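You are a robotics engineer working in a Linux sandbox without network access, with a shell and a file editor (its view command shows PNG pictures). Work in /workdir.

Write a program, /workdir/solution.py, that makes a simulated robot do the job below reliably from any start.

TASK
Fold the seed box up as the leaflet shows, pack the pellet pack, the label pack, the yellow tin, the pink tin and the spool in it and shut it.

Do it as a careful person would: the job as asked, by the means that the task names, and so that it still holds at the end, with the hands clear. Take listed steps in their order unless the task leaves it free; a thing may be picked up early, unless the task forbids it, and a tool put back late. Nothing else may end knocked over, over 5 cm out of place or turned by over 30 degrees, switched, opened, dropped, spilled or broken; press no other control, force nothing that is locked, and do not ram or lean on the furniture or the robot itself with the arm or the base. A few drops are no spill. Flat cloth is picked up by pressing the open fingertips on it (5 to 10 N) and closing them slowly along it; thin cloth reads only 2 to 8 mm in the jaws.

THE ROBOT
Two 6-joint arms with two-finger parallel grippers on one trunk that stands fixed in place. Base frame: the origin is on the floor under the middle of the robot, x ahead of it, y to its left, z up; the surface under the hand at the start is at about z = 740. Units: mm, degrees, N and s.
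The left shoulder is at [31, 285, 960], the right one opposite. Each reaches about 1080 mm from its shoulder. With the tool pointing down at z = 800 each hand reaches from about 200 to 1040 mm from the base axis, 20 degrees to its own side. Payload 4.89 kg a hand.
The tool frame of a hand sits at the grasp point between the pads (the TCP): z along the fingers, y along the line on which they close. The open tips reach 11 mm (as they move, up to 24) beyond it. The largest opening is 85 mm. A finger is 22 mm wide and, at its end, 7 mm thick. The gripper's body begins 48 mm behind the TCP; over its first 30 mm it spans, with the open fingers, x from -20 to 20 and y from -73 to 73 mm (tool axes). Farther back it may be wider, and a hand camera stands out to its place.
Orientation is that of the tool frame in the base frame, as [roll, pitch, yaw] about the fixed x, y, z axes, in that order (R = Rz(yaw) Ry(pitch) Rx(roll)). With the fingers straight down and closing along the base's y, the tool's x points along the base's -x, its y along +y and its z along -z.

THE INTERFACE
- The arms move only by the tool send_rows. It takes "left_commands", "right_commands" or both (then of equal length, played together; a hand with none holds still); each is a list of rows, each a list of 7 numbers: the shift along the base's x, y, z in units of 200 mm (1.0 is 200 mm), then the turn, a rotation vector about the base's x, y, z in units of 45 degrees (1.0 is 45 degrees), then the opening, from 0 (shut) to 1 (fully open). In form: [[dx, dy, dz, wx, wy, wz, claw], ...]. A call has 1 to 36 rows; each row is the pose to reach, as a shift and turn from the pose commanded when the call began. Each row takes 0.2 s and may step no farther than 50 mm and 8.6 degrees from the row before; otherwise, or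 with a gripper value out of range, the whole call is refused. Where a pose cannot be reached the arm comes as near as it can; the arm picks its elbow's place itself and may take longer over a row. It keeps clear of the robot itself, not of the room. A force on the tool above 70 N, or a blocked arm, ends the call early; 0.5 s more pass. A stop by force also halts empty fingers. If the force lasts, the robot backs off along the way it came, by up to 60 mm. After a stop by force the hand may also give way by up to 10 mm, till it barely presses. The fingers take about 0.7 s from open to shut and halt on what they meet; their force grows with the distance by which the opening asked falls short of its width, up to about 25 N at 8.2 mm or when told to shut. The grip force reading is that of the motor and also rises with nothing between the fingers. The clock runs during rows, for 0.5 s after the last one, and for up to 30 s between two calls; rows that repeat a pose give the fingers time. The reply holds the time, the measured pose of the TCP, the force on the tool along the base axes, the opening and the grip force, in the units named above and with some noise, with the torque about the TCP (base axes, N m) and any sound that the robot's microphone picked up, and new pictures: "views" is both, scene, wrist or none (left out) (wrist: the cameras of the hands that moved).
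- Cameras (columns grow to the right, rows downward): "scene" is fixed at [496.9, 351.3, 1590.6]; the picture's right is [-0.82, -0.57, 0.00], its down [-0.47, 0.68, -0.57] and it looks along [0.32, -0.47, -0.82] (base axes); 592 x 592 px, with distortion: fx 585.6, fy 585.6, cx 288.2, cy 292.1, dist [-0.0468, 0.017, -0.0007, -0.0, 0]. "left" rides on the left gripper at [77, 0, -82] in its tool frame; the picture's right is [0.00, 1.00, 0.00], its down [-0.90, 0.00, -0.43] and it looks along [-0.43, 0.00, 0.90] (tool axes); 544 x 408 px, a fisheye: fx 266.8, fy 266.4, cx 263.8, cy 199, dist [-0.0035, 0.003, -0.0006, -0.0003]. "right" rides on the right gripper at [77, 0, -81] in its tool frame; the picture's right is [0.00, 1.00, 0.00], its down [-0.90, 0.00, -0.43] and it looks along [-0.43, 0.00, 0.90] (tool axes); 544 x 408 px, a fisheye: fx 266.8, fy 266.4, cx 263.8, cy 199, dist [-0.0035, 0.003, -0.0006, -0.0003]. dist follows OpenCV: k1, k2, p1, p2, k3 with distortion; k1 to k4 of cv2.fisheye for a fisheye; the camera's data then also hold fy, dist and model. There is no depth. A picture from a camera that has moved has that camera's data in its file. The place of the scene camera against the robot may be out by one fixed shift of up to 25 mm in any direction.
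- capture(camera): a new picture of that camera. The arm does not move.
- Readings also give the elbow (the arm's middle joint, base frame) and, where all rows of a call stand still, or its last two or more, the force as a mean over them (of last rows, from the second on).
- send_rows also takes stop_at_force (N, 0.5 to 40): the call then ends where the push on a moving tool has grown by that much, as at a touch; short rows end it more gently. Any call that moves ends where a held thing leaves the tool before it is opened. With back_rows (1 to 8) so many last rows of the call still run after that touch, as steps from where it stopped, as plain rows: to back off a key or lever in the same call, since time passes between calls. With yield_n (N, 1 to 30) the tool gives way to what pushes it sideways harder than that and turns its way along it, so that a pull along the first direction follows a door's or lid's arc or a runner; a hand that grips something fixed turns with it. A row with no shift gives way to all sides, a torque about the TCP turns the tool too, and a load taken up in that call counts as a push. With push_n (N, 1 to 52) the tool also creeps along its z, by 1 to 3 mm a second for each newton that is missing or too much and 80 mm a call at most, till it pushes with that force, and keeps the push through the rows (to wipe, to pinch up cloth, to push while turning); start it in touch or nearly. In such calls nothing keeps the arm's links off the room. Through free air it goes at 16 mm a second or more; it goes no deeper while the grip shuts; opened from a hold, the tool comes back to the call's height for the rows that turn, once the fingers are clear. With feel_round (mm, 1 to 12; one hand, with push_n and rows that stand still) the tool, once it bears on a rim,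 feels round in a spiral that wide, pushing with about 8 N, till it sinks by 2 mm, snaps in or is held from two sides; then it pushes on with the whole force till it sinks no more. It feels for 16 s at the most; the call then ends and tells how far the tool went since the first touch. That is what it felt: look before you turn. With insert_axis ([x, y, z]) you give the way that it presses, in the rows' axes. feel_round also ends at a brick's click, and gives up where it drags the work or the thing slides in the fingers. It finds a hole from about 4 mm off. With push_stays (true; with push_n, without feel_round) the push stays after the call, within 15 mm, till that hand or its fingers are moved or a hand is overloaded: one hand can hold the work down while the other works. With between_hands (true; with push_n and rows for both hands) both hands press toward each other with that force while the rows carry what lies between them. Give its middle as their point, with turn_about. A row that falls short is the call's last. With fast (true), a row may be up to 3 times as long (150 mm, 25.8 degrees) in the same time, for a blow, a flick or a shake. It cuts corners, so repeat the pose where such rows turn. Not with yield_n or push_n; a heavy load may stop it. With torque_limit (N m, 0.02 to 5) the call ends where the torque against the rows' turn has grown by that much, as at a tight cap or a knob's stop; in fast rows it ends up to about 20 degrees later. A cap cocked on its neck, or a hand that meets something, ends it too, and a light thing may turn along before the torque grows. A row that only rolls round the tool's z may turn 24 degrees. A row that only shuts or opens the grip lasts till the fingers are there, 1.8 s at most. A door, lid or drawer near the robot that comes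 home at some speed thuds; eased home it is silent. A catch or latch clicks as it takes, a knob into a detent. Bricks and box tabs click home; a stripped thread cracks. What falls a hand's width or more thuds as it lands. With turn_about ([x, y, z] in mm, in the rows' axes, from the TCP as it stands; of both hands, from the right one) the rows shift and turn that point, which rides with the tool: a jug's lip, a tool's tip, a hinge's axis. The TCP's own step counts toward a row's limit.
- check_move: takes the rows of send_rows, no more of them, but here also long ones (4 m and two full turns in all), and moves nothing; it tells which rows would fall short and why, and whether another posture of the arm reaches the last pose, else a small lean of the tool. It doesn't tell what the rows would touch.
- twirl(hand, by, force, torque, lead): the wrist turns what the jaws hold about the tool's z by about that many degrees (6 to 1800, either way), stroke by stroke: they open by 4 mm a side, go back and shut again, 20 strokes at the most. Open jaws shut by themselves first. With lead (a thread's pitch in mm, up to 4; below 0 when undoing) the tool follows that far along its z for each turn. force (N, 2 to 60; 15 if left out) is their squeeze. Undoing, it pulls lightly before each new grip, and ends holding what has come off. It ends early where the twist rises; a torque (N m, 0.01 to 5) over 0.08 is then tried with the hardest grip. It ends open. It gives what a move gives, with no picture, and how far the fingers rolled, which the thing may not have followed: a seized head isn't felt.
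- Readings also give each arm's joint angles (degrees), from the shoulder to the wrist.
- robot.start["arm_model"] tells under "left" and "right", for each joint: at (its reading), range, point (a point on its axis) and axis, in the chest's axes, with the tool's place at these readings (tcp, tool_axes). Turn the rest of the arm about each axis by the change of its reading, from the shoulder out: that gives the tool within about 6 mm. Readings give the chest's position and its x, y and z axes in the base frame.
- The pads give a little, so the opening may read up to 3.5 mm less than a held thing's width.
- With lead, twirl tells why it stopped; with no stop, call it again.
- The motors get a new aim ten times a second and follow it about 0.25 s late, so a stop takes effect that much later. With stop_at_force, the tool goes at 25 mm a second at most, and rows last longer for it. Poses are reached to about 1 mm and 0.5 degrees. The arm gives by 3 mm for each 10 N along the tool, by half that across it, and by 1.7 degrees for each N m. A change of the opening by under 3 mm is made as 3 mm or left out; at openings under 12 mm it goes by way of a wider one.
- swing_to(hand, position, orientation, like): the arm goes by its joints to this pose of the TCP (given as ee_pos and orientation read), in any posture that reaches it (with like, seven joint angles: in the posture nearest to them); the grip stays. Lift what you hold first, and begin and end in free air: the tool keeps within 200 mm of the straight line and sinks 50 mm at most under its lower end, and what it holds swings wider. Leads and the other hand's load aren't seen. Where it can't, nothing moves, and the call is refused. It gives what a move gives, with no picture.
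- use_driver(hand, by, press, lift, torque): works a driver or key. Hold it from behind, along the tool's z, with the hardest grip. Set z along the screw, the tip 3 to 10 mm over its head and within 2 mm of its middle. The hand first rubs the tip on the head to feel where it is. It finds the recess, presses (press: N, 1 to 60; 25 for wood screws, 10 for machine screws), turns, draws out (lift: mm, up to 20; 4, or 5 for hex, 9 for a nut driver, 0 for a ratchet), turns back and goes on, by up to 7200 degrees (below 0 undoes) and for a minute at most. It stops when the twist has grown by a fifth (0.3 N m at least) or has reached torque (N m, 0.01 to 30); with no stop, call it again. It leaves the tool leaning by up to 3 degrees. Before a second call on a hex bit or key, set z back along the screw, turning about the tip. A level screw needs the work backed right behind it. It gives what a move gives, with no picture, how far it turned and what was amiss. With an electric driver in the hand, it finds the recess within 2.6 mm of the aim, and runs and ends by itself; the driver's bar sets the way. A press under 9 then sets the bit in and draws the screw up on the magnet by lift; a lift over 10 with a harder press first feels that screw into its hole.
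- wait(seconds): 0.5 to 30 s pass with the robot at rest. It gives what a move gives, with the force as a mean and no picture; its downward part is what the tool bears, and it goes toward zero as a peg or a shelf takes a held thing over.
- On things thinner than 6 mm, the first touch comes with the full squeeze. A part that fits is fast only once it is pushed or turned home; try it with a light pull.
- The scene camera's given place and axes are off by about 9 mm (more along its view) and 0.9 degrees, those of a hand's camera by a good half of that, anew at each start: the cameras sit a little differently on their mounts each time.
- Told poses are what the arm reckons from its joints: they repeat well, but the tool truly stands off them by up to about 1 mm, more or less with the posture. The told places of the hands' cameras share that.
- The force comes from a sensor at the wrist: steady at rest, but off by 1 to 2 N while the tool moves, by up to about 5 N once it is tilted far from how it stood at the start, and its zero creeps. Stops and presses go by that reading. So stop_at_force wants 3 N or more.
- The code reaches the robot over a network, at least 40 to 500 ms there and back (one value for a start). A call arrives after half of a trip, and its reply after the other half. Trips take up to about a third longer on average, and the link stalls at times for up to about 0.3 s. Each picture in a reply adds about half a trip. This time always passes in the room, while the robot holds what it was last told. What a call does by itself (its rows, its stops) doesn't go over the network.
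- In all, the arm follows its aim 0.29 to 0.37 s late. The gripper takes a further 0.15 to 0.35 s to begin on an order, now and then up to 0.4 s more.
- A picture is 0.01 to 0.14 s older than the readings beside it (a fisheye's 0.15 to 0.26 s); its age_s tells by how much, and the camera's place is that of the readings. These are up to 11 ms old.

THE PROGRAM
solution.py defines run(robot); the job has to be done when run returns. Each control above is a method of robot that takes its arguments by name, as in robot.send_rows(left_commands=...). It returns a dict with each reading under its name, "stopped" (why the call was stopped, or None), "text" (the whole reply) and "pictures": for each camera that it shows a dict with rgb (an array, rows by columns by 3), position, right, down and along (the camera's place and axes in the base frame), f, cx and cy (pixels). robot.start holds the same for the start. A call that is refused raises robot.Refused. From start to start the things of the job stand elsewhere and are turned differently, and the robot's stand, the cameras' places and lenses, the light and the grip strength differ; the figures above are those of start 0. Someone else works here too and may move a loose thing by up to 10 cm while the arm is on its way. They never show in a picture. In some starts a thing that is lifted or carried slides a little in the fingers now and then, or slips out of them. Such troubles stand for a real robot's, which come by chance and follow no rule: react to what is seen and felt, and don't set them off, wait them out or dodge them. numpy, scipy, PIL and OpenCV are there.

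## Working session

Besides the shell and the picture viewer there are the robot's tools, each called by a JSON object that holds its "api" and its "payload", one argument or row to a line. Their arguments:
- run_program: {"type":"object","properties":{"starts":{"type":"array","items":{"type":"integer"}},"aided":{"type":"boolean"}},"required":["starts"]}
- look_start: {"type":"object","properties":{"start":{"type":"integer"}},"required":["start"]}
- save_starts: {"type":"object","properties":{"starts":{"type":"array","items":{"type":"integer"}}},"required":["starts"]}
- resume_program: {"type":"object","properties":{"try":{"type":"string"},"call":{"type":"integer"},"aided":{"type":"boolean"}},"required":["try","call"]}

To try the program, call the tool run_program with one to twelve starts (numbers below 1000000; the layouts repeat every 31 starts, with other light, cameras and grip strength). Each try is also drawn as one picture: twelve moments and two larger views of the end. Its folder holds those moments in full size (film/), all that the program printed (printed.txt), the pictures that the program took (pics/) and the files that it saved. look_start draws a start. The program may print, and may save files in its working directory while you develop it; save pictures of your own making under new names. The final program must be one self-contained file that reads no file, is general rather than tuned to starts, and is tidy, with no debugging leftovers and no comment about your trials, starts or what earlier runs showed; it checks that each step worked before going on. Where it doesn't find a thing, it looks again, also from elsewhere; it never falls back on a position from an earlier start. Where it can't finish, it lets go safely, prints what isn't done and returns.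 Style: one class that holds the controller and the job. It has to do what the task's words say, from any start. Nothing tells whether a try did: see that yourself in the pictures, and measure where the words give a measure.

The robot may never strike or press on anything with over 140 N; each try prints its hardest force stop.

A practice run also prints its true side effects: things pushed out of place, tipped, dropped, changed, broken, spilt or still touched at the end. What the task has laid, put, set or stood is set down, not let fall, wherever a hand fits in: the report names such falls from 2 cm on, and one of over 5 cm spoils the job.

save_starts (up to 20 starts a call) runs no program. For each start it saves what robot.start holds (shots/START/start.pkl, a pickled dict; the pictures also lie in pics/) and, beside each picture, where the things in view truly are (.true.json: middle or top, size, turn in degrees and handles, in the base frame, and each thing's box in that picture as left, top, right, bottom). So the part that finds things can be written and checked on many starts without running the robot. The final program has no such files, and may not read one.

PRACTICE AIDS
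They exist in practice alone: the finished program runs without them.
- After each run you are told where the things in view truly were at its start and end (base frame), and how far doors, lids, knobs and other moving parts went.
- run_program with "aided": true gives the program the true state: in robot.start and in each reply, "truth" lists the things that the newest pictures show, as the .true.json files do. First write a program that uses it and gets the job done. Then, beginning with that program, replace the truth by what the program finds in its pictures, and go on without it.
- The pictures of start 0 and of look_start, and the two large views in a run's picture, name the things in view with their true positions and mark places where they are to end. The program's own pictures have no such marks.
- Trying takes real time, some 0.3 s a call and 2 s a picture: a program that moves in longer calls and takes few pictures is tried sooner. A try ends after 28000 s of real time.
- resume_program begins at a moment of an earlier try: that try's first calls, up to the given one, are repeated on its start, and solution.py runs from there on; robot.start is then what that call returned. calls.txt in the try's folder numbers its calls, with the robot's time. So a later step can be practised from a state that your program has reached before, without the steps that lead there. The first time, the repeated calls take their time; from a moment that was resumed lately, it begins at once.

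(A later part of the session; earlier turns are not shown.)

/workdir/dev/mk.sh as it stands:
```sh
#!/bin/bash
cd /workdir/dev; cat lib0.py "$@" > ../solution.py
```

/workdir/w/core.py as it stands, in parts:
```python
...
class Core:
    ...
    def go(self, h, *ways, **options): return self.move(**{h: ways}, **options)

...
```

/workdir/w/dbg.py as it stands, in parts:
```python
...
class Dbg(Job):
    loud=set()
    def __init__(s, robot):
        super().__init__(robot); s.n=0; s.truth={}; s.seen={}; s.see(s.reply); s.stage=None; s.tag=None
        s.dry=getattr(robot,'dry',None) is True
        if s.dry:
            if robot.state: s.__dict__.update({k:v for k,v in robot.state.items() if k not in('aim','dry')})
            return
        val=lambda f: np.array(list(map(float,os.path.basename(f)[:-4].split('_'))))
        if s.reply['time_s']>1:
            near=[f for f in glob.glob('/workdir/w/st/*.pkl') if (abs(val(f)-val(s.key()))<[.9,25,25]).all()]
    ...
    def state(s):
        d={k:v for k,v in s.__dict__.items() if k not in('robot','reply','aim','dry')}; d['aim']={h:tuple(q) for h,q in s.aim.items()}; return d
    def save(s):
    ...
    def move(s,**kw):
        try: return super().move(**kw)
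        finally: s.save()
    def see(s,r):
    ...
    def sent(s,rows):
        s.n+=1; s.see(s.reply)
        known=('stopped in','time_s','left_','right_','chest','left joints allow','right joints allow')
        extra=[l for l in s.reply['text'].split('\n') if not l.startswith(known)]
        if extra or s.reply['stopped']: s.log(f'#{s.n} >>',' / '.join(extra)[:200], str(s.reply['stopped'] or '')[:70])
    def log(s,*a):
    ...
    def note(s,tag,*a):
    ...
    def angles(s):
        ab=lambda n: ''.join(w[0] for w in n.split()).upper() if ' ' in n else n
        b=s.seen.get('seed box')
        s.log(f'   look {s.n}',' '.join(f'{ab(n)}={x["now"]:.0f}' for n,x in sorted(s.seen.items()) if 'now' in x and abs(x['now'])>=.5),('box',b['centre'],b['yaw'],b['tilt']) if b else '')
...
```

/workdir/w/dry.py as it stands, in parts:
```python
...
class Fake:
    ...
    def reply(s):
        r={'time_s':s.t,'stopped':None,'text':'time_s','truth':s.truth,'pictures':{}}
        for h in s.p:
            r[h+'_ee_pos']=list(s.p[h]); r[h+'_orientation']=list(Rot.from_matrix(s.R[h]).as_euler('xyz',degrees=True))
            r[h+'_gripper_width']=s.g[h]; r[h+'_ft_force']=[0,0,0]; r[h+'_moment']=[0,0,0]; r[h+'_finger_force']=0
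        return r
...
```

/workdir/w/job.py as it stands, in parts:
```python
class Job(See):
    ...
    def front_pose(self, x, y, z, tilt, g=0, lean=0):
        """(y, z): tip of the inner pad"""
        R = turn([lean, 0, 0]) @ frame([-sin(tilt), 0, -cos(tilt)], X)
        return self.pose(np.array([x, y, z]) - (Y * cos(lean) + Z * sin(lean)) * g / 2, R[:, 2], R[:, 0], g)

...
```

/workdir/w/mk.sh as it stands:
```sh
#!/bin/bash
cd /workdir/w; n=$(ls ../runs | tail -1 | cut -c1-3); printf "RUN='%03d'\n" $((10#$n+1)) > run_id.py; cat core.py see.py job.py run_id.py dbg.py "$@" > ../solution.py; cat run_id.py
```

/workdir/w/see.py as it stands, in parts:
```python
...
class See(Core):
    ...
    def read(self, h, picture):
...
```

{"api": "run_program", "payload": {
  "starts": [9],
  "aided": true
}}

```text
start 9: the program ran to its end; ended at 366 s after 148 calls; force stops 0; side effects: none; picture: runs/038_start9/film.png
truly, at the start (base frame, mm): seed box middle [752.0, -245.0, 741.0], turned 173.0 degrees; pellet pack middle [655.0, 28.0, 752.0], turned -159.0 degrees; seed box inside top [752.0, -247.0, 743.0], turned 173.0 degrees; label pack middle [860.0, 242.0, 750.0], turned 96.0 degrees; yellow tin middle [898.0, 75.0, 751.0], turned -42.0 degrees; pink tin middle [952.0, -24.0, 751.0], turned 1.0 degrees; spool middle [638.0, 169.0, 753.0], turned 156.0 degrees; seed box right back ear middle [612.0, -340.0, 741.0], turned to 0.0 degrees (shut 90.0, open 0.0); seed box right side middle [626.0, -229.0, 741.0], turned to 0.0 degrees (shut 90.0, open 0.0); seed box right lid wing middle [608.0, -451.0, 741.0], turned to 0.0 degrees (shut 90.0, open 0.0); seed box back wall middle [738.0, -356.0, 741.0], turned to -0.0 degrees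 (shut 90.0, open 0.0); seed box right front ear middle [640.0, -117.0, 741.0], turned to -0.0 degrees (shut 90.0, open 0.0); seed box lid middle [724.0, -462.0, 741.0], turned to 0.0 degrees (shut 90.0, open 0.0); seed box front wall middle [766.0, -134.0, 741.0], turned to -0.0 degrees (shut 90.0, open 0.0); seed box lid flap middle [712.0, -564.0, 741.0], turned to 0.0 degrees (shut 90.0, open 0.0); seed box wall top middle [770.0, -105.0, 741.0], turned to -0.0 degrees (shut 90.0, open 0.0)
truly, at the end (base frame, mm): seed box middle [666.0, -247.0, 741.0], turned 179.0 degrees; pellet pack middle [655.0, 28.0, 752.0], turned -159.0 degrees; seed box inside top [666.0, -248.0, 743.0], turned 179.0 degrees; label pack middle [860.0, 242.0, 750.0], turned 96.0 degrees; yellow tin middle [898.0, 75.0, 751.0], turned -42.0 degrees; pink tin middle [952.0, -24.0, 751.0], turned 1.0 degrees; spool middle [638.0, 169.0, 753.0], turned 156.0 degrees; seed box inner wall middle [668.0, -142.0, 811.0], turned to 1.5 degrees (shut 90.0, open 0.0); seed box wall top middle [668.0, -131.0, 785.0], turned to 59.4 degrees (shut 90.0, open 0.0); seed box left back ear middle [741.0, -332.0, 771.0], turned to 88.8 degrees (shut 90.0, open 0.0); seed box right back ear middle [588.0, -329.0, 770.0], turned to 89.3 degrees (shut 90.0, open 0.0); seed box front wall middle [668.0, -144.0, 762.0], turned to 52.9 degrees (shut 90.0, open 0.0); seed box left side middle [771.0, -249.0, 767.0], turned to 82.0 degrees (shut 90.0, open 0.0); seed box right front ear middle [592.0, -161.0, 770.0], turned to 87.8 degrees (shut 90.0, open 0.0); seed box right side middle [561.0, -244.0, 767.0], turned to 82.8 degrees (shut 90.0, open 0.0); seed box back wall middle [664.0, -359.0, 741.0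], turned to -0.0 degrees (shut 90.0, open 0.0)
truly, parts that move: seed box right back ear turns from 90 (shut) to 0 (open) degrees: 0 at the start, -27.9 to 166.6 on the way, 89.3 at the end; seed box right side turns from 90 (shut) to 0 (open) degrees: 0 at the start, 0 to 147 on the way, 82.8 at the end; seed box right lid wing turns from 90 (shut) to 0 (open) degrees: 0 at the start, 0 to 0.1 on the way, 0 at the end; seed box back wall turns from 90 (shut) to 0 (open) degrees: -0 at the start, -0 to 0.1 on the way, -0 at the end; seed box right front ear turns from 90 (shut) to 0 (open) degrees: -0 at the start, -27.9 to 162.9 on the way, 87.8 at the end; seed box lid turns from 90 (shut) to 0 (open) degrees: 0 at the start, -0.1 to 0 on the way, -0.1 at the end; seed box front wall turns from 90 (shut) to 0 (open) degrees: -0 at the start, -0 to 93 on the way, 52.9 at the end; seed box lid flap turns from 90 (shut) to 0 (open) degrees: 0 at the start, 0 to 0 on the way, 0 at the end
FAILED fold_front the tabs of the front wall have not clicked home
```

```bash
cd /workdir/w/log; tail -n +14 038_9.txt | cut -c1-200
```

```text
=== place_blank after call 13 t=22.6 edge=589.6063922437534
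#17 drag t=38 | L [ 123.3 -171.3    7.2] e[-2.  -0.1  5.4] F[-4.3 -1.3  9.3] g0.0 | R [  3.6 255.1   4.6] e[-2.   0.8  5.7] F[-4.6  1.2 10. ] g0.0
   look 22  ('box', [668.0, -228.0, 742.0], 179.0, 0)
#22 fit t=45 good 1004 stray 53 err [ 0.1 -0.7  0.2] 
#26 drag t=54 | L [   7.5 -166.9    7.4] e[-2.  -0.5  5.6] F[-4.2 -2.1 10.3] g0.0 | R [-58.8 270.5   4.6] e[-1.9 -0.1  5.7] F[-4.8 -0.7 11.3] g0.0
   look 31  ('box', [663.0, -229.0, 742.0], 180.0, 0)
#31 fit t=61 good 1008 stray 56 err [ 0.8 -0.4 -0.2] 
=== fold_sides after call 31 t=60.8 edge=589.6063922437534
#38 hold t=77 | L [  9.6 -24.7   7.4] e[-3.   0.8 14.2] F[-2.6  0.4 25.7] g0.0
#40 over t=88 | R [80.8 45.4 24.6] e[2.4 0.4 4. ] F[11.7  1.7 11.6] g0.0
#42 over t=95 | R [80.8 45.1 24. ] e[2.5 0.1 3.4] F[ 9.4  2.  10.6] g0.0
   look 46 RBE=-11 RFE=-11 RS=82 ('box', [663.0, -228.0, 741.0], 180.0, 0)
#46 fit t=104 good 650 stray 57 err [-0.3 -1.3 -0. ] side[0]=82
#46 angle t=104 side 81.9
#49 edge t=115 | R [-164.3  -24.7    0.6] e[-4.3  0.4  2.1] F[-13.9  -1.3  -0.3] g0.0
#52 arc t=121 | L [  8.2 -24.6   7.2] e[ 0.6  0.6 18.1] F[ 9.1 -1.6 34.2] g0.0 | R [-137.1  -24.9   46.2] e[-3.8  0.2  5. ] F[-9.4  0.5  8. ] g0.0
#54 over t=129 | R [-81.9  25.1  26. ] e[-3.4  0.1  5.4] F[-10.9  -0.7   8.9] g0.0
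#56 over t=135 | R [-81.4  25.2  25.1] e[-2.9  0.3  4.5] F[-9.8 -1.   8.2] g0.0
   look 60 LFE=-8 LS=82 RBE=-11 RFE=-11 RS=82 ('box', [664.0, -229.0, 741.0], 180.0, 0)
#60 fit t=144 good 602 stray 94 err [-0.8 -0.2 -0. ] side[0]=82 side[1]=81
#60 angle t=144 side 80.9
=== fold_ears after call 60 t=143.5 edge=589.6063922437534
#65 hold t=153 | L [ 40.  -61.8   7.4] e[-1.9  0.8 13.6] F[ 0.5 -0.2 25.4] g0.0
   look 83 LBE=89 LFE=86 LS=82 RBE=90 RFE=-11 ('box', [661.0, -229.0, 742.0], 179.0, 0)
#83 fit t=213 good 971 stray 42 err [ 0.  -1.6  0.4] side[0]=76 side[1]=82
#86 hold t=223 | R [-9.9 29.9  8. ] e[-1.4  0.7 10.2] F[ 1.6  0.  25.8] g51.1
=== fold_front after call 92 t=245.0 edge=589.6063922437534
#93 >>  stopped in row 4 (right hand): the held thing left the tool; the comma
#93 stop t=246 | L [134.2 -59.9 126.3] e[0. 0. 0.] F[ 0.9 -0.3 -0.4] g0.0 | R [-9.3 29.6 90.7] e[0. 0. 0.] F[-0.1 -0.7 -0. ] g48.7
   look 100 LBE=89 LFE=86 LS=82 RBE=90 RFE=88 ('box', [661.0, -229.0, 741.0], 179.0, 0)
#100 fit t=259 good 959 stray 35 err [-0.  -1.5  0.4] side[0]=82 side[1]=82
#104 hold t=271 | R [-11.6  30.2   7.5] e[-2.5  1.2 10. ] F[ 0.6 -0.1 24.5] g51.6
#109 >>  stopped in row 4 (right hand): the held thing left the tool; the comma
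#109 stop t=287 | L [ 117.6 -124.6  116.1] e[0. 0. 0.] F[-1.   0.6 -0.6] g0.0 | R [-13.7  32.3 100.9] e[0. 0. 0.] F[ 0.3  0.1 -0.9] g48.5
   look 116 FW=47 LBE=89 LS=81 RBE=90 RFE=88 RS=82 WT=1 ('box', [664.0, -231.0, 742.0], 178.0, 0)
#116 fit t=298 good 955 stray 65 err [ 0.3 -0.4 -0. ] side[0]=82 side[1]=82 front[0, 1]=46
#120 hold t=309 | R [-9.4 30.   8. ] e[-1.6  1.2  9.3] F[ 0.7  0.  23.1] g51.6
#123 (-81, 91, 25) t=316 | L [  52.3 -105.8   80.5] e[ 0.3 -1.2  0.5] F[-1.4 -1.8 -0.5] g52.1
#124 (-68, 84, 25) t=318 | L [ 52.2 -92.2  75.6] e[ 0.2 -0.7  2.3] F[-0.5 -2.5  4.1] g53.3
#125 (-55, 73, 25) t=320 | L [ 52.2 -78.8  65.9] e[ 0.1 -0.2  3.3] F[-1.2 -1.9  5.1] g54.7
#126 (-47, 63, 22) t=322 | L [ 52.2 -70.9  57.7] e[-0.   0.3  3.6] F[-0.3 -0.4  5.7] g55.9
#127 (-43, 52, 17) t=324 | L [ 52.  -68.1  50. ] e[-0.1 -0.2  4.7] F[-1.8  0.4  5.8] g56.4
#128 (-43, 42, 12) t=325 | L [ 52.  -68.1  41.7] e[-0.2  0.4  4. ] F[-0.8  1.4  6.1] g57.6
#129 (-46, 31, 6) t=327 | L [ 51.9 -70.9  33.8] e[-0.3  0.8  4.2] F[-1.6  1.5  6. ] g58.3
#130 (-51, 22, 0) t=329 | L [ 52.2 -75.8  27.5] e[0.  1.1 4.1] F[-3.5  2.1  6.7] g58.8
#131 (-58, 14, 0) t=331 | L [ 51.9 -82.1  19.9] e[-0.4  1.8  4.4] F[-1.9  4.1  6.6] g59.5
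#132 (-64, 10, 0) t=332 | L [ 52.1 -86.5  16.8] e[-0.2  3.3  5.1] F[-2.6  8.8  7.6] g60.5
#133 (-65, 8, 0, 26) t=334 | L [ 52.  -77.3  15.2] e[-0.6  0.6  3.7] F[-2.6 -0.1  5.6] g54.5
#134 >>  stopped in row 2 (right hand): the held thing left the tool; the comma
#134 stop t=336 | L [ 52.4 -76.3  15.9] e[0. 0. 0.] F[0.2 0.8 2. ] g52.3 | R [-9.  29.6 19.9] e[0. 0. 0.] F[ 0.4 -0.1 -0.2] g49.7
#136 shut t=339 | L [ 51.7 -79.9  14.9] e[-0.9  1.2  3.4] F[0.2 4.1 8.6] g52.3
#138 >>  stopped in row 3 (left hand): the held thing left the tool; the comman
#138 stop t=347 | L [ 50.9 -80.4  77. ] e[0. 0. 0.] F[0.6 0.7 0.8] g35.3 | R [-9.1 29.6 19.8] e[0. 0. 0.] F[ 0.2 -0.2 -0.3] g49.7
#142 rim t=355 | L [ 29.8 -83.   52.3] e[-0.2 -0.5 13.9] F[ 5.  -4.2 23.6] g0.0
   look 148 FW=53 IW=2 LBE=89 LS=82 RBE=89 RFE=88 RS=83 WT=59 ('box', [666.0, -247.0, 741.0], 179.0, 0)
#148 fit t=365 good 852 stray 18 err [-0.7 -0.1  0.2] side[0]=83 side[1]=81 front[0, 1]=37
FAILED fold_front the tabs of the front wall have not clicked home
```

```bash
cd /workdir; for r in 030 031 032; do echo == $r; grep -n -i "click" runs/${r}_start9/printed.txt | head -3 | cut -c1-200; done; sed -n 30,100p runs/030_start9/printed.txt | cut -c1-170; grep -n -A32 "def roll_front" w/job_old.py
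```

```text
== 030
== 031
== 032
#92 40 t=255 | L [ 40.  -68.6  87.3] e[ 0.1 -0.9  1.6] F[ 0.  -3.4  3.5] g0.0
     FW=91 IW=13 LBE=90 LS=85 RBE=91 RFE=97 RS=85 WT=42 ('box', [669.0, -282.0, 741.0], 177.0, 0)
#93 60 t=257 | L [ 39.8 -57.3  76.8] e[-0.1  0.6  1.9] F[ 0.7 -1.5  4.5] g0.0
     FW=91 IW=13 LBE=90 LS=85 RBE=91 RFE=95 RS=85 WT=59 ('box', [669.0, -282.0, 741.0], 177.0, 0)
#94 75 t=258 | L [ 39.8 -52.4  67.9] e[-0.2  1.   2.9] F[-0.5  0.4  6.1] g0.0
     FW=90 IW=13 LBE=90 LS=87 RBE=91 RFE=97 RS=87 WT=78 ('box', [669.0, -282.0, 741.0], 177.0, 0)
#95 90 t=260 | L [ 39.7 -50.2  57.3] e[-0.2  1.3  3.1] F[-0.3  1.1  5.5] g0.0
     FW=52 IW=2 LBE=90 LS=85 RBE=91 RFE=86 RS=86 WT=39 ('box', [669.0, -282.0, 741.0], 177.0, 0)
     FW=54 IW=2 LBE=90 LS=85 RBE=91 RFE=86 RS=86 WT=39 ('box', [669.0, -282.0, 741.0], 177.0, 0)
#98 (-125, 70, 37, 25) t=268 | L [  54.8 -141.2   61.3] e[-0.2  0.5 -0.9] F[ 0.2 -0.8 -0. ] g36.7
     FW=72 IW=2 LBE=90 LS=85 RBE=91 RFE=87 RS=86 WT=40 ('box', [669.0, -282.0, 741.0], 177.0, 0)
#99 (-100, 76, 37, 25) t=270 | L [  55.2 -116.4   68. ] e[ 0.2  0.3 -0.2] F[-0.3 -1.5  0.1] g36.7
     FW=86 IW=2 LBE=90 LS=85 RBE=91 RFE=89 RS=86 WT=47 ('box', [669.0, -282.0, 741.0], 177.0, 0)
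#100 (-78, 73, 37, 25) t=272 | L [ 55.4 -94.2  65. ] e[ 0.3  0.5 -0.2] F[-0.6 -1.6  0.6] g36.7
     FW=91 IW=5 LBE=90 LS=86 RBE=91 RFE=94 RS=86 WT=59 ('box', [669.0, -282.0, 741.0], 177.0, 0)
#101 (-66, 66, 37, 25) t=274 | L [ 55.  -82.3  59. ] e[-0.1  0.4  0.7] F[ 0.1 -2.7  2.6] g37.2
     FW=91 IW=9 LBE=90 LS=87 RBE=91 RFE=96 RS=87 WT=75 ('box', [669.0, -282.0, 741.0], 177.0, 0)
#102 (-57, 56, 37, 22) t=275 | L [ 54.3 -73.2  52. ] e[-0.6  0.9  2.7] F[-1.8 -2.1  6.3] g38.4
     FW=91 IW=12 LBE=90 LS=89 RBE=91 RFE=96 RS=89 WT=87 ('box', [669.0, -282.0, 741.0], 177.0, 0)
#103 (-54, 46, 37, 15) t=278 | L [ 53.9 -71.2  47. ] e[-1.   0.7  5.5] F[-2.2 -2.2 10.2] g38.9
     FW=91 IW=20 LBE=90 LS=91 RBE=91 RFE=93 RS=91 WT=99 ('box', [669.0, -282.0, 741.0], 177.0, 0)
#104 (-54, 36, 35, 8) t=280 | L [ 53.7 -71.   40.6] e[-1.3  0.4  6.6] F[-1.2 -3.9 13.2] g38.4
#105 >>  stopped in row 3 (left hand): the held thing left the tool; 
     FW=88 IW=41 LBE=90 LS=90 RBE=91 RFE=90 RS=90 WT=96 ('box', [669.0, -281.0, 741.0], 177.0, 0)
     FW=88 IW=46 LBE=90 LS=90 RBE=91 RFE=90 RS=90 WT=97 ('box', [669.0, -281.0, 741.0], 177.0, 0)
#106 (-60, 27, 28, 3) t=284 | L [ 54.4 -75.   29.5] e[-0.6 -1.2  3.2] F[ 2.5 -1.6  5.6] g28.1
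     FW=89 IW=62 LBE=90 LS=90 RBE=91 RFE=90 RS=90 WT=97 ('box', [669.0, -281.0, 741.0], 177.0, 0)
#107 (-68, 21, 20, 0) t=286 | L [ 53.8 -78.9  26.5] e[-1.1 -1.   5.4] F[ 0.9 -1.8  9.6] g19.9
     FW=89 IW=65 LBE=90 LS=90 RBE=91 RFE=90 RS=90 WT=95 ('box', [669.0, -281.0, 741.0], 177.0, 0)
#108 (-74, 19, 14, 0) t=288 | L [ 53.7 -79.1  26. ] e[-1.3  1.6  7. ] F[ 0.6  3.6 11.9] g19.7
#109 >>  stopped in row 3 (right hand): the held thing left the tool;
     FW=89 IW=68 LBE=90 LS=90 RBE=91 RFE=90 RS=90 WT=93 ('box', [669.0, -281.0, 741.0], 177.0, 0)
     FW=89 IW=68 LBE=90 LS=90 RBE=91 RFE=90 RS=90 WT=93 ('box', [669.0, -281.0, 741.0], 177.0, 0)
#110 (-79, 19, 9, 0) t=291 | L [ 54.1 -80.5  26. ] e[-0.9  2.6  7. ] F[ 0.4  4.  11.8] g19.2
     FW=89 IW=69 LBE=90 LS=90 RBE=91 RFE=90 RS=90 WT=93 ('box', [669.0, -281.0, 741.0], 177.0, 0)
#111 (-83, 19, 0, 0) t=292 | L [ 54.  -80.5  26. ] e[-1.   2.1  6.9] F[ 1.2  2.  12. ] g19.2
     FW=89 IW=69 LBE=90 LFE=90 LS=90 RBE=91 RS=90 WT=92 ('box', [669.0, -281.0, 741.0], 177.0, 0)
127:    def roll_front(self):
128-        h = 'left'
129-        at = lambda y, z, lean, g=52: self.front_pose(52, y, z, 10, g, lean)
130-        self.go(h, *self.route(h, at(-180, 62, 25)), at(-180, 62, 25))
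131-        self.tare(h)
132-        self.go(h, at(-145, 78, 25), at(-115, 90, 25), at(-95, 92, 25), step=10)
133-        for w in [(-81, 91, 25), (-68, 84, 25), (-55, 73, 25), (-47, 63, 22), (-43, 52, 17), (-43, 42, 12), (-46, 31, 6), (-51, 22, 0),
134-                  (-58, 14, 0), (-64, 10, 0), (-65, 8, 0, 26)]:
135-            self.go(h, at(*w), step=5, rest=2, views='wrist'); self.note(w)
136-            if np.linalg.norm(self.force(h)) > 22: return
137-        self.rise('right', 20)
138-        self.go(h, at(-80, 8, 0, 0), rest=5, step=2, views='wrist'); self.note('shut')
139-        print(self.reply['text'])
140-
141-    def grip_front(self, x=40):
142-        h = 'left'
143-        q = self.pose([x, -83.3, 22], [-.2, 0, -1], X, 35)
144-        self.go(h, *self.route(h, q, 90), q)
145-        self.go(h, q._replace(g=0), rest=4)
146-
147-    def slide_tray(self, origin, yaw):
148-        h, q = 'left', self.aim['left']
149-        axes = turn(Z * yaw)
150-        spin = axes @ self.axes.T
151-        self.go(h, Pose(origin + spin @ (q.p - self.origin), spin @ q.R, 0), step=10, swing=3, rest=2)
152-        self.origin, self.axes = origin, axes
153-        self.go(h, self.aim[h]._replace(g=24), rest=3)
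154-        self.rise(h)
155-
156-    def behind_lid(self, x, angle, radius=145, up=1):
157-        """The right fingertip against the outer face of the lid, at the summed angle of back wall and lid."""
158-        wall = min(angle, 90) if up > 0 else np.interp(angle, [0, 45, 140], [0, 45, 90])
159-        along, out = np.array([0, cos(angle), sin(angle)]), np.array([0, sin(angle), -cos(angle)])
```

View /workdir/runs/038_start9/film.png

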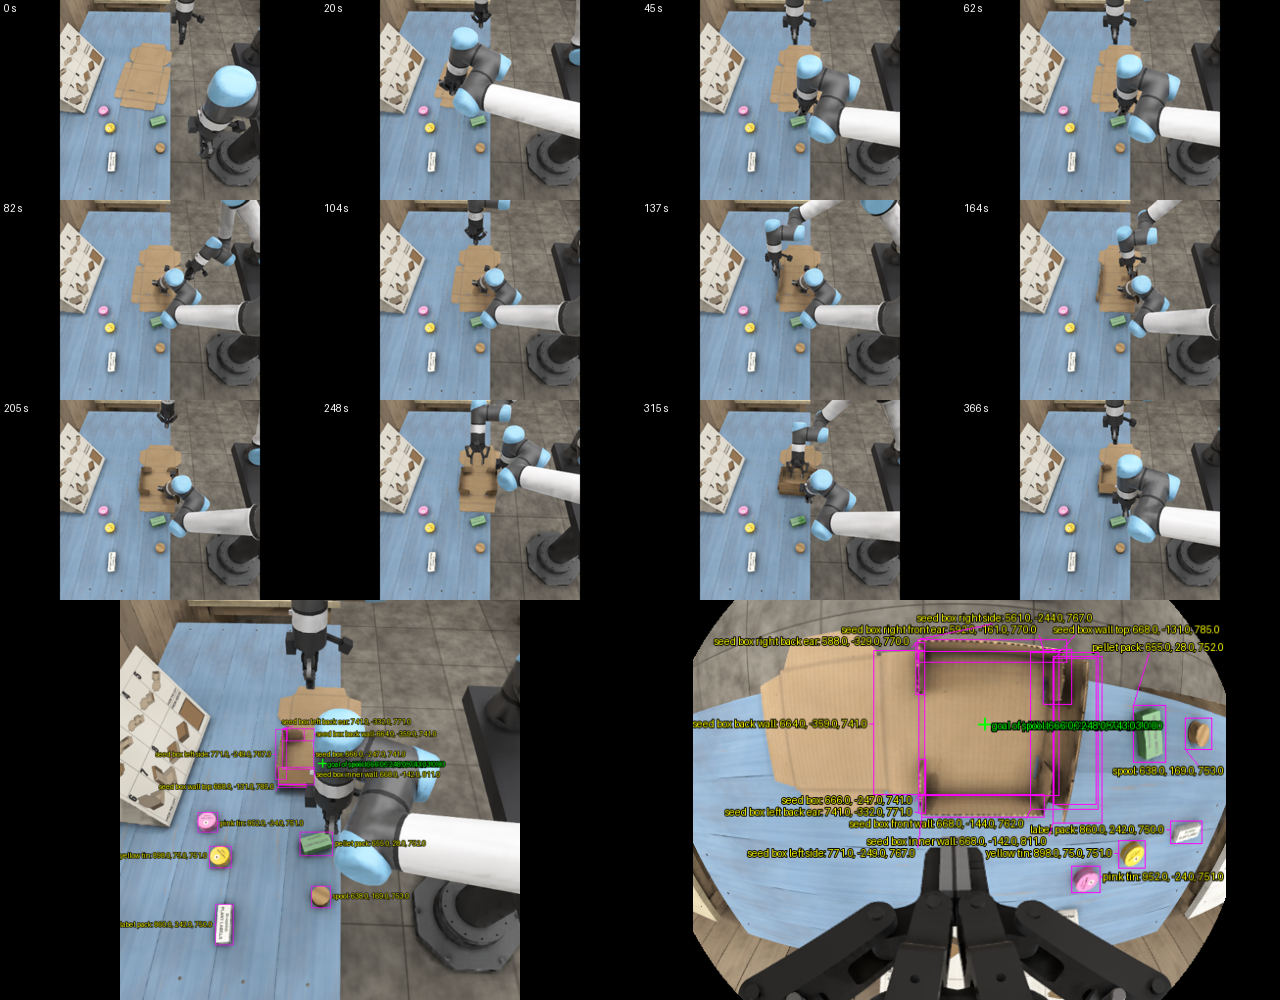

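```bash
cd /workdir; cat runs/031_start9/printed.txt | cut -c1-170 | head -60; echo; tail -25 runs/031_start9/solution.py; cat runs/032_start9/printed.txt | cut -c1-170 | head -20;  grep -n -i click runs/03[0-3]*/calls.txt | head -5 | cut -c1-250
```

```text
state loaded
taken
     FW=89 IW=69 LBE=90 LFE=90 LS=90 RBE=91 RS=90 WT=92 ('box', [669.0, -280.0, 741.0], 177.0, 0)
#112 (0, 0, 4) t=294 | L [ 54.  -80.7  26.3] e[-1.1  1.9  3.2] F[-0.2  2.8  5.3] g19.2 | R [-11.2  28.9   9. ] e[-3.9  2.1 10.4] F[-0.3  0.5  2.7] g49.2
25.6
     FW=89 IW=71 LBE=90 LFE=90 LS=90 RBE=91 RS=90 WT=91 ('box', [668.0, -279.0, 742.0], 177.0, 0)
#113 (0, 0, 4) t=295 | L [ 54.4 -81.7  27.3] e[-0.7  1.2  0.2] F[-0.9  3.   0.3] g18.7 | R [-10.9  28.6   9. ] e[-3.5  1.8 10.4] F[ 0.9 -1.2  3.9] g49.2
25.0
     BW=1 FW=89 IW=75 LBE=90 LFE=90 LS=90 RBE=91 RS=90 WT=88 ('box', [668.0, -279.0, 743.0], 177.0, 1)
#114 (0, 0, 3) t=297 | L [ 54.7 -81.9  29.4] e[-0.4  1.1 -0.7] F[-1.4  2.4  0.1] g18.0 | R [-10.8  28.5   9.4] e[-3.5  1.7 10.8] F[ 1.3 -1.5  5.1] g49.2
23.3
     BW=2 FW=89 IW=79 LBE=90 LFE=90 LS=90 RBE=91 RS=90 WT=86 ('box', [668.0, -279.0, 744.0], 177.0, 2)
#115 (0, 0, 3) t=298 | L [ 54.6 -81.9  31.4] e[-0.5  1.2 -1.7] F[-1.5  3.  -1.4] g17.5 | R [-10.9  28.4  10. ] e[-3.6  1.6 11.3] F[ 1.8 -1.8  6.3] g49.7
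21.4
     BW=2 FW=89 IW=81 LBE=90 LFE=90 LS=90 RBE=91 RS=90 WT=84 ('box', [667.0, -278.0, 744.0], 177.0, 2)
#116 (0, -2, 0) t=300 | L [ 55.2 -83.5  31.7] e[ 0.1  1.5 -1.4] F[-2.   4.6 -1.6] g17.3 | R [-10.8  28.2  10.1] e[-3.5  1.4 11.4] F[ 2.3 -2.6  6.6] g49.7
19.4
     BW=2 FW=89 IW=82 LBE=90 LFE=90 LS=90 RBE=91 RS=90 WT=83 ('box', [668.0, -277.0, 745.0], 176.0, 2)
#117 (0, -2, 0) t=301 | L [ 54.4 -85.   32.2] e[-0.7  2.  -0.9] F[-1.2  5.  -1.8] g16.8 | R [-10.9  28.2  10.1] e[-3.6  1.4 11.4] F[ 1.8 -2.8  6.6] g49.7
18.9
time_s: 301.3
left_ee_pos: [613.0, -193.9, 795.4]
left_orientation: [-179.9, 14.9, 177.0]
left_ft_force: [2.1, -5.5, -1.8]
left_mean force: [2.18, -5.66, -2.01]
left_moment: [-0.17, 0.12, -0.02]
left_gripper_width: 16.8
left_finger_force: 18.9
left_joint angles: [41.3, 53.2, 0.0, 68.5, 133.5, 99.0, 37.4]
left_elbow: [311.1, 189.7, 1215.1]
right_ee_pos: [678.0, -321.2, 768.3]
right_orientation: [179.1, -30.0, 89.3]
right_ft_force: [-1.4, 1.9, 5.8]
right_mean force: [-1.52, 1.9, 5.86]
right_moment: [0.25, 0.1, -0.15]
right_gripper_width: 49.7
right_finger_force: 1.0
right_joint angles: [-14.7, 37.2, 0.0, 104.6, 134.8, 60.8, 74.4]
right_elbow: [310.0, -478.0, 1298.0]
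left joints allow a turn about the tool's z of: [210.0, -130.0]
chest position: [0.2, 0.1, 960.1]
chest axes: [[1.0, 0.0, 0.0001], [0.0, 1.0, 0.0], [-0.0001, 0.0, 1.0]]
     FW=86 IW=60 LBE=90 LS=89 RBE=90 RFE=89 RS=89 WT=78 ('box', [668.0, -277.0, 741.0], 176.0, 0)
     FW=86 IW=60 LBE=90 LS=89 RBE=90 RFE=89 RS=89 WT=78 ('box', [668.0, -277.0, 741.0], 176.0, 0)

    def note(s,tag,*hs):
        if s.quiet or s.dry: return
        t=f'#{s.n} {tag} t={s.reply["time_s"]:.0f}'
        for h in hs or HANDS:
            m=s.measured(h)
            t+=f' | {h[0].upper()} {s.tip(h)} e{s.axes.T@(m.p-s.aim[h].p)} F{s.force(h)} g{m.g:.1f}'
        print(t)
    def press(s,*a,**k):
        if not s.dry: return super().press(*a,**k)
    def angles(s):
        if s.dry: return
        ab=lambda n: ''.join(w[0] for w in n.split()).upper() if ' ' in n else n
        b=s.seen.get('seed box')
        print('    ',' '.join(f'{ab(n)}={x["now"]:.0f}' for n,x in sorted(s.seen.items()) if 'now' in x and abs(x['now'])>=.5),('box',b['centre'],b['yaw'],b['tilt']) if b else '')
    def snap(s,cam='scene'):
        r=s.robot.capture(camera=cam); s.n+=1; s.see(r); s.angles(); return r['pictures'][cam]
def run(robot):
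    s=Dbg(robot); s.quiet=False
    h='left'
    print(s.reply['text'])
    for d in [(0,0,4),(0,0,4),(0,0,3),(0,0,3),(0,-2,0),(0,-2,0)]:
        s.nudge(h,d,rest=2,views='wrist'); s.note(d); print(s.reply['left_finger_force'])
        if s.measured(h).g<11: break
    print(s.reply['text'])
    s.go(h,s.aim[h]._replace(g=40),rest=3,views='wrist'); s.snap('right')
state loaded
     FW=48 IW=0 LBE=90 LFE=88 LS=85 RBE=91 RFE=86 RS=86 ('box', [669.0, -282.0, 741.0], 177.0, 0)
     FW=90 IW=8 LBE=90 LS=85 RBE=91 RFE=90 RS=85 WT=9 ('box', [669.0, -282.0, 741.0], 177.0, 0)
#90 (-81, 91, 25) t=252 | L [  51.8 -104.6   80.5] e[-0.2 -0.1  0.5] F[ 0.5 -2.6  0.1] g51.6 | R [-10.3  29.8   7.7] e[-2.9  2.8  8.6] F[-1.6  3.9 21. ] g52.1
     FW=91 IW=13 LBE=90 LS=85 RBE=91 RFE=93 RS=85 WT=18 ('box', [669.0, -282.0, 741.0], 177.0, 0)
#91 (-68, 84, 25) t=254 | L [ 51.6 -92.2  76.4] e[-0.3 -0.7  3.2] F[-0.5 -2.7  5.1] g52.8 | R [-10.3  29.8   7.7] e[-2.9  2.8  8.6] F[-1.6  4.  20.9] g52.1
     FW=91 IW=13 LBE=90 LS=85 RBE=91 RFE=93 RS=85 WT=42 ('box', [669.0, -282.0, 741.0], 177.0, 0)
#92 (-55, 73, 25) t=256 | L [ 51.4 -78.7  65.3] e[-0.5 -0.2  3.1] F[ 0.3 -2.4  4.6] g52.8 | R [-10.3  29.8   7.7] e[-2.9  2.8  8.6] F[-1.7  3.9 21. ] g52.1
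     FW=91 IW=13 LBE=90 LS=85 RBE=91 RFE=96 RS=85 WT=59 ('box', [669.0, -282.0, 741.0], 177.0, 0)
#93 (-47, 63, 22) t=258 | L [ 51.3 -70.6  57.2] e[-0.7  0.6  3.6] F[-0.4 -2.1  4.3] g53.3 | R [-10.3  29.8   7.7] e[-2.9  2.8  8.6] F[-1.6  3.9 21. ] g52.1
     FW=91 IW=13 LBE=90 LS=87 RBE=91 RFE=98 RS=87 WT=75 ('box', [669.0, -282.0, 741.0], 177.0, 0)
#94 (-43, 52, 17) t=260 | L [ 51.2 -67.6  48.8] e[-0.7  0.3  4.1] F[-1.9 -1.6  5. ] g53.5 | R [-10.3  29.8   7.7] e[-2.9  2.8  8.6] F[-1.5  4.  21.1] g52.1
     FW=91 IW=14 LBE=90 LS=90 RBE=91 RFE=98 RS=90 WT=87 ('box', [669.0, -282.0, 741.0], 177.0, 0)
#95 (-43, 42, 12) t=261 | L [ 51.  -67.2  41.7] e[-1.   1.1  4.7] F[-1.  -0.   7.1] g54.0 | R [-10.3  29.8   7.7] e[-2.9  2.8  8.6] F[-1.6  3.8 21. ] g52.1
     FW=91 IW=19 LBE=90 LS=91 RBE=91 RFE=94 RS=91 WT=99 ('box', [669.0, -282.0, 741.0], 177.0, 0)
#96 (-46, 31, 6) t=263 | L [ 51.2 -70.4  34. ] e[-0.8  1.3  5.2] F[0.1 1.5 7.1] g54.5 | R [-10.2  29.8   7.7] e[-2.8  2.8  8.6] F[-1.6  3.7 21. ] g52.1
     FW=91 IW=38 LBE=90 LS=91 RBE=91 RFE=92 RS=91 WT=99 ('box', [669.0, -282.0, 741.0], 177.0, 0)
#97 (-51, 22, 0) t=265 | L [ 50.9 -75.1  27.4] e[-1.1  1.6  4.9] F[-1.   2.5  7.1] g54.5 | R [-10.2  29.7   7.7] e[-2.8  2.7  8.6] F[-1.4  3.7 21.1] g52.1
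     FW=90 IW=52 LBE=90 LS=91 RBE=91 RFE=91 RS=91 WT=97 ('box', [669.0, -282.0, 741.0], 177.0, 0)
#98 (-58, 14, 0) t=267 | L [ 52.3 -82.4  15.9] e[0.3 1.4 1.8] F[0.7 1.9 4.1] g52.3 | R [-10.2  29.7   7.7] e[-2.8  2.7  8.6] F[-1.3  3.6 21.2] g52.1
```

```bash
cd /workdir; cat runs/032_start9/printed.txt | cut -c1-100 | sed -n 20,34p;  cat runs/033_start9/printed.txt | cut -c1-110 | head -30; tail -12 runs/033_start9/solution.py; sed -n 118,140p runs/038_start9/calls.txt | cut -c1-160
```

```text
#98 (-58, 14, 0) t=267 | L [ 52.3 -82.4  15.9] e[0.3 1.4 1.8] F[0.7 1.9 4.1] g52.3 | R [-10.2  29.7 
     FW=90 IW=58 LBE=90 LS=91 RBE=91 RFE=90 RS=91 WT=98 ('box', [669.0, -282.0, 741.0], 177.0, 0)
#99 (-64, 10, 0) t=268 | L [ 52.2 -87.6  12.4] e[0.3 2.2 2.3] F[0.4 2.3 3.9] g52.3 | R [-10.2  29.6 
#100 >>  stopped in row 5 (left hand): the held thing left the tool; 
     FW=89 IW=64 LBE=90 LS=90 RBE=90 RFE=90 RS=91 WT=96 ('box', [669.0, -279.0, 742.0], 177.0, 0)
#100 stop t=271 | L [ 51.8 -78.2   7.9] e[0. 0. 0.] F[ 0.8 -0.2  2.9] g26.4 | R [-10.2  28.7   8.2] 
#101 >>  stopped in row 1 (left hand): the held thing left the tool; 
     FW=89 IW=66 LBE=90 LS=90 RBE=90 RFE=90 RS=90 WT=93 ('box', [668.0, -279.0, 742.0], 176.0, 0)
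#101 stop t=273 | L [ 52.1 -77.4   7.9] e[0. 0. 0.] F[ 1.7 -1.3  0.7] g27.6 | R [-10.4  28.9   8.7] 
     FW=89 IW=66 LBE=90 LS=90 RBE=90 RFE=90 RS=90 WT=94 ('box', [668.0, -280.0, 742.0], 176.0, 0)
#102 (-65, 8, 0, 26) t=274 | L [ 52.2 -77.6   8. ] e[ 0.2  0.4 -0.1] F[ 1.4 -1.5  0.5] g26.4 | R [-1
     FW=90 IW=108 LBE=90 LS=89 RBE=90 RFE=90 RS=89 WT=72 ('box', [669.0, -286.0, 742.0], 177.0, 0)
#104 shut t=278 | L [ 51.7 -79.9   8.5] e[-0.2  0.1  0.5] F[ 0.4 -0.7  1.6] g9.1 | R [-13.7  31.3  2
time_s: 277.8
left_ee_pos: [617.3, -199.3, 772.2]
state loaded
     FW=90 IW=100 LBE=90 LS=89 RBE=90 RFE=90 RS=89 WT=79 ('box', [669.0, -285.0, 742.0], 177.0, 0)
#110 >> heard: click, click 
     FW=90 IW=98 LBE=90 LS=89 RBE=90 RFE=90 RS=89 WT=81 ('box', [669.0, -285.0, 741.0], 177.0, 0)
#110 0 t=286 | L [ 29.8 -82.8  56.6] e[-0.2  0.5  1.6] F[ 0.4 -0.4  2.7] g0.0
     FW=90 IW=98 LBE=90 LS=89 RBE=90 RFE=90 RS=89 WT=81 ('box', [669.0, -285.0, 741.0], 177.0, 0)
#111 1 t=287 | L [ 29.8 -82.7  56.4] e[-0.2  0.6  4.4] F[ 1.2 -1.4  7. ] g0.0
     FW=90 IW=98 LBE=90 LS=89 RBE=90 RFE=90 RS=89 WT=81 ('box', [669.0, -285.0, 741.0], 177.0, 0)
#112 2 t=289 | L [ 29.8 -82.5  56.3] e[-0.1  0.7  7.3] F[ 1.8 -1.4 12.5] g0.0
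     FW=90 IW=98 LBE=90 LS=89 RBE=90 RFE=90 RS=89 WT=81 ('box', [669.0, -285.0, 741.0], 177.0, 0)
#113 3 t=290 | L [ 29.8 -81.9  56.2] e[-0.1  1.2 10.2] F[ 2.8 -1.8 17.3] g0.0
     FW=90 IW=96 LBE=90 LS=89 RBE=90 RFE=90 RS=89 WT=83 ('box', [669.0, -285.0, 741.0], 177.0, 0)
#114 4 t=292 | L [ 29.8 -81.8  56. ] e[-0.1  1.3 13. ] F[ 3.5 -2.1 22.2] g0.0
     FW=90 IW=94 LBE=90 LS=89 RBE=90 RFE=90 RS=89 WT=85 ('box', [669.0, -285.0, 741.0], 177.0, 0)
#115 5 t=293 | L [ 29.8 -81.7  55.8] e[-0.1  1.4 15.8] F[ 4.3 -2.8 26. ] g0.0
     FW=89 IW=94 LBE=90 LS=89 RBE=90 RFE=90 RS=89 WT=86 ('box', [669.0, -285.0, 742.0], 177.0, 0)
     FW=89 IW=94 LBE=90 LS=89 RBE=90 RFE=90 RS=89 WT=86 ('box', [669.0, -285.0, 742.0], 177.0, 0)
        r=s.robot.capture(camera=cam); s.n+=1; s.see(r); s.angles(); return r['pictures'][cam]
def run(robot):
    s=Dbg(robot); s.quiet=False; s.snap('right'); s.box()
    s.aim['right']=s.measured('right')
    h='left'
    s.rise(h,75)
    q=s.pose([30,-83.3,58],[-.2,.1,-1],X)
    s.go(h,shifted(q,20*Z),q,rest=3); s.tare(h)
    for i in range(6):
        s.nudge(h,[0,0,-3],step=3,rest=2,views='wrist'); s.note(i,h)
        if s.force(h)[2]>28: break
    s.nudge(h,[0,0,25],rest=2,views='wrist'); s.snap('right')
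118 305.8 s send_rows
119 307.9 s send_rows
120 309.4 s send_rows
121 311.6 s send_rows
122 314.5 s send_rows
123 316.3 s send_rows
124 318.1 s send_rows
125 320.1 s send_rows
126 321.9 s send_rows
127 323.5 s send_rows
128 325.1 s send_rows
129 326.7 s send_rows
130 328.9 s send_rows
131 330.8 s send_rows
132 332.4 s send_rows
133 334.2 s send_rows
134 335.8 s send_rows
135 336.8 s send_rows
136 339.0 s send_rows
137 345.9 s send_rows
138 347.2 s send_rows
139 348.8 s send_rows
140 350.5 s send_rows
```

```bash
cd /workdir/w && python - <<'E'
d=open('dbg.py').read()
d=d.replace("""        try: return super().move(**kw)
""","""        if s.peek and not s.dry: kw['views']=s.peek
        try: return super().move(**kw)
""").replace("    loud=set()\n","    peek=None\n")
d=d.replace("""        if extra or s.reply['stopped']:""","""        if s.peek: s.angles()
        if extra or s.reply['stopped']:""").replace("if k not in('robot','reply','aim','dry')}","if k not in('robot','reply','aim','dry','peek')}")
open('dbg.py','w').write(d)
E
cat > t2.py <<'E'
def run(robot):
    s=Dbg(robot); s.peek='wrist'; h='left'
    at = lambda y, z, lean, g=52: s.front_pose(52, y, z, 10, g, lean)
    s.go(h, at(-145, 78, 25), at(-115, 90, 25), at(-95, 92, 25), step=10)
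    for w in [(-81, 91, 25), (-68, 84, 25), (-55, 73, 25), (-47, 63, 22), (-43, 52, 17), (-43, 42, 12), (-46, 31, 6), (-51, 22, 0)]:
        s.go(h, at(*w), step=5, rest=2); s.note(w, h)
E
./mk.sh t2.py
```

```text
RUN='039'
```

{"api": "resume_program", "payload": {
  "try": "038_start9",
  "call": 121,
  "aided": true
}}

```text
start 9: the program ran to its end; ended at 331 s after 9 calls; force stops 0; side effects: seed box is still touched; seed box inner is still touched; picture: runs/039_start9/film.png
truly, at the start (base frame, mm): seed box middle [752.0, -245.0, 741.0], turned 173.0 degrees; pellet pack middle [655.0, 28.0, 752.0], turned -159.0 degrees; seed box inside top [752.0, -247.0, 743.0], turned 173.0 degrees; label pack middle [860.0, 242.0, 750.0], turned 96.0 degrees; yellow tin middle [898.0, 75.0, 751.0], turned -42.0 degrees; pink tin middle [952.0, -24.0, 751.0], turned 1.0 degrees; spool middle [638.0, 169.0, 753.0], turned 156.0 degrees; seed box right back ear middle [612.0, -340.0, 741.0], turned to 0.0 degrees (shut 90.0, open 0.0); seed box right side middle [626.0, -229.0, 741.0], turned to 0.0 degrees (shut 90.0, open 0.0); seed box right lid wing middle [608.0, -451.0, 741.0], turned to 0.0 degrees (shut 90.0, open 0.0); seed box back wall middle [738.0, -356.0, 741.0], turned to -0.0 degrees (shut 90.0, open 0.0); seed box right front ear middle [640.0, -117.0, 741.0], turned to -0.0 degrees (shut 90.0, open 0.0); seed box lid middle [724.0, -462.0, 741.0], turned to 0.0 degrees (shut 90.0, open 0.0); seed box front wall middle [766.0, -134.0, 741.0], turned to -0.0 degrees (shut 90.0, open 0.0); seed box lid flap middle [712.0, -564.0, 741.0], turned to 0.0 degrees (shut 90.0, open 0.0); seed box wall top middle [770.0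, -105.0, 741.0], turned to -0.0 degrees (shut 90.0, open 0.0)
truly, at the end (base frame, mm): seed box middle [664.0, -230.0, 741.0], turned 178.0 degrees; pellet pack middle [655.0, 28.0, 752.0], turned -159.0 degrees; seed box inside top [664.0, -232.0, 743.0], turned 178.0 degrees; label pack middle [860.0, 242.0, 750.0], turned 96.0 degrees; yellow tin middle [898.0, 75.0, 751.0], turned -42.0 degrees; pink tin middle [952.0, -24.0, 751.0], turned 1.0 degrees; spool middle [638.0, 169.0, 753.0], turned 156.0 degrees; seed box inner wall middle [666.0, -168.0, 791.0], turned to 9.3 degrees (shut 90.0, open 0.0); seed box wall top middle [667.0, -140.0, 792.0], turned to 93.7 degrees (shut 90.0, open 0.0); seed box front wall middle [667.0, -140.0, 767.0], turned to 81.2 degrees (shut 90.0, open 0.0); seed box back wall middle [660.0, -343.0, 742.0], turned to 0.0 degrees (shut 90.0, open 0.0); seed box left back ear middle [734.0, -317.0, 767.0], turned to 89.0 degrees (shut 90.0, open 0.0); seed box right side middle [562.0, -227.0, 767.0], turned to 89.9 degrees (shut 90.0, open 0.0); seed box right back ear middle [588.0, -311.0, 767.0], turned to 89.6 degrees (shut 90.0, open 0.0); seed box left side middle [765.0, -234.0, 767.0], turned to 89.9 degrees (shut 90.0, open 0.0); seed box lid middle [656.0, -450.0, 742.0], turned to -0.1 degrees (shut 90.0, open 0.0)
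truly, parts that move: seed box right back ear turns from 90 (shut) to 0 (open) degrees: 0 at the start, -27.9 to 166.6 on the way, 89.6 at the end; seed box right side turns from 90 (shut) to 0 (open) degrees: 0 at the start, 0 to 147 on the way, 89.9 at the end; seed box right lid wing turns from 90 (shut) to 0 (open) degrees: 0 at the start, 0 to 0.1 on the way, 0 at the end; seed box back wall turns from 90 (shut) to 0 (open) degrees: -0 at the start, -0 to 0.1 on the way, 0 at the end; seed box right front ear turns from 90 (shut) to 0 (open) degrees: -0 at the start, -27.9 to 162.9 on the way, 89.7 at the end; seed box lid turns from 90 (shut) to 0 (open) degrees: 0 at the start, -0.1 to 0 on the way, -0.1 at the end; seed box front wall turns from 90 (shut) to 0 (open) degrees: -0 at the start, -0 to 92.8 on the way, 81.2 at the end; seed box lid flap turns from 90 (shut) to 0 (open) degrees: 0 at the start, 0 to 0 on the way, 0 at the end
state loaded
```

```bash
cd /workdir/w/log; cut -c1-150 039_9.txt; ls ../../runs/039_start9/pics; cd ../../runs/039_start9/pics; python - <<'E'
import cv2,glob,numpy as np
fs=sorted(glob.glob('*left.png'))
im=[cv2.imread(f) for f in fs[-7:][::2]]
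cv2.imwrite('/workdir/v.png',np.vstack([np.hstack(im[:2]),np.hstack(im[2:4])]))
E
```

```text
   look 122 FW=88 IW=3 LBE=89 LS=81 RBE=90 RFE=89 RS=82 WT=4 ('box', [664.0, -231.0, 741.0], 178.0, 0)
   look 123 FW=91 IW=7 LBE=89 LS=81 RBE=90 RFE=94 RS=82 WT=8 ('box', [664.0, -231.0, 741.0], 178.0, 0)
#123 (-81, 91, 25) t=316 | L [  52.3 -105.7   80.8] e[ 0.3 -1.1  0.8] F[-1.2 -2.7 -0.3] g52.1
   look 124 FW=93 IW=12 LBE=89 LS=81 RBE=90 RFE=110 RS=82 WT=15 ('box', [664.0, -231.0, 741.0], 178.0, 0)
#124 (-68, 84, 25) t=318 | L [ 52.6 -92.2  75.5] e[ 0.5 -0.7  2.3] F[ 0.1 -3.4  4.5] g52.8
   look 125 FW=93 IW=13 LBE=89 LS=80 RBE=90 RFE=112 RS=82 WT=33 ('box', [664.0, -231.0, 741.0], 178.0, 0)
#125 (-55, 73, 25) t=320 | L [ 51.8 -79.   66.1] e[-0.3 -0.4  3.7] F[-1.3 -1.9  5.3] g54.0
   look 126 FW=93 IW=13 LBE=89 LS=80 RBE=90 RFE=112 RS=82 WT=54 ('box', [664.0, -231.0, 741.0], 178.0, 0)
#126 (-47, 63, 22) t=322 | L [ 52.1 -71.3  57.1] e[ 0.  -0.2  3.4] F[-0.4 -1.4  4.9] g54.0
   look 127 FW=92 IW=14 LBE=89 LS=83 RBE=90 RFE=109 RS=82 WT=64 ('box', [664.0, -231.0, 741.0], 178.0, 0)
#127 (-43, 52, 17) t=324 | L [ 51.7 -67.2  51.7] e[-0.3  0.7  6.5] F[-2.3  1.2  9.6] g55.7
   look 128 FW=90 IW=13 LBE=89 LS=89 RBE=90 RFE=109 RS=89 WT=82 ('box', [664.0, -231.0, 741.0], 178.0, 0)
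#128 (-43, 42, 12) t=326 | L [ 51.7 -66.8  42.8] e[-0.3  1.5  5.5] F[-2.9  2.1  8.6] g55.7
   look 129 FW=84 IW=13 LBE=89 LS=91 RBE=90 RFE=99 RS=92 WT=93 ('box', [664.0, -231.0, 741.0], 178.0, 0)
#129 (-46, 31, 6) t=328 | L [ 51.1 -68.7  36.1] e[-1.   3.   6.8] F[-4.4  6.3 10.4] g56.9
   look 130 FW=81 IW=9 LBE=89 LS=90 RBE=90 RFE=90 RS=90 WT=94 ('box', [664.0, -230.0, 741.0], 178.0, 0)
#130 (-51, 22, 0) t=330 | L [ 52.9 -75.8  25.6] e[0.7 1.1 2.4] F[-0.5  3.   6.2] g58.1
155_left.json
155_left.png
157_left.json
157_left.png
158_left.json
158_left.png
159_left.json
159_left.png
160_left.json
160_left.png
161_left.json
161_left.png
162_left.json
162_left.png
163_left.json
163_left.png
164_left.json
164_left.png
```

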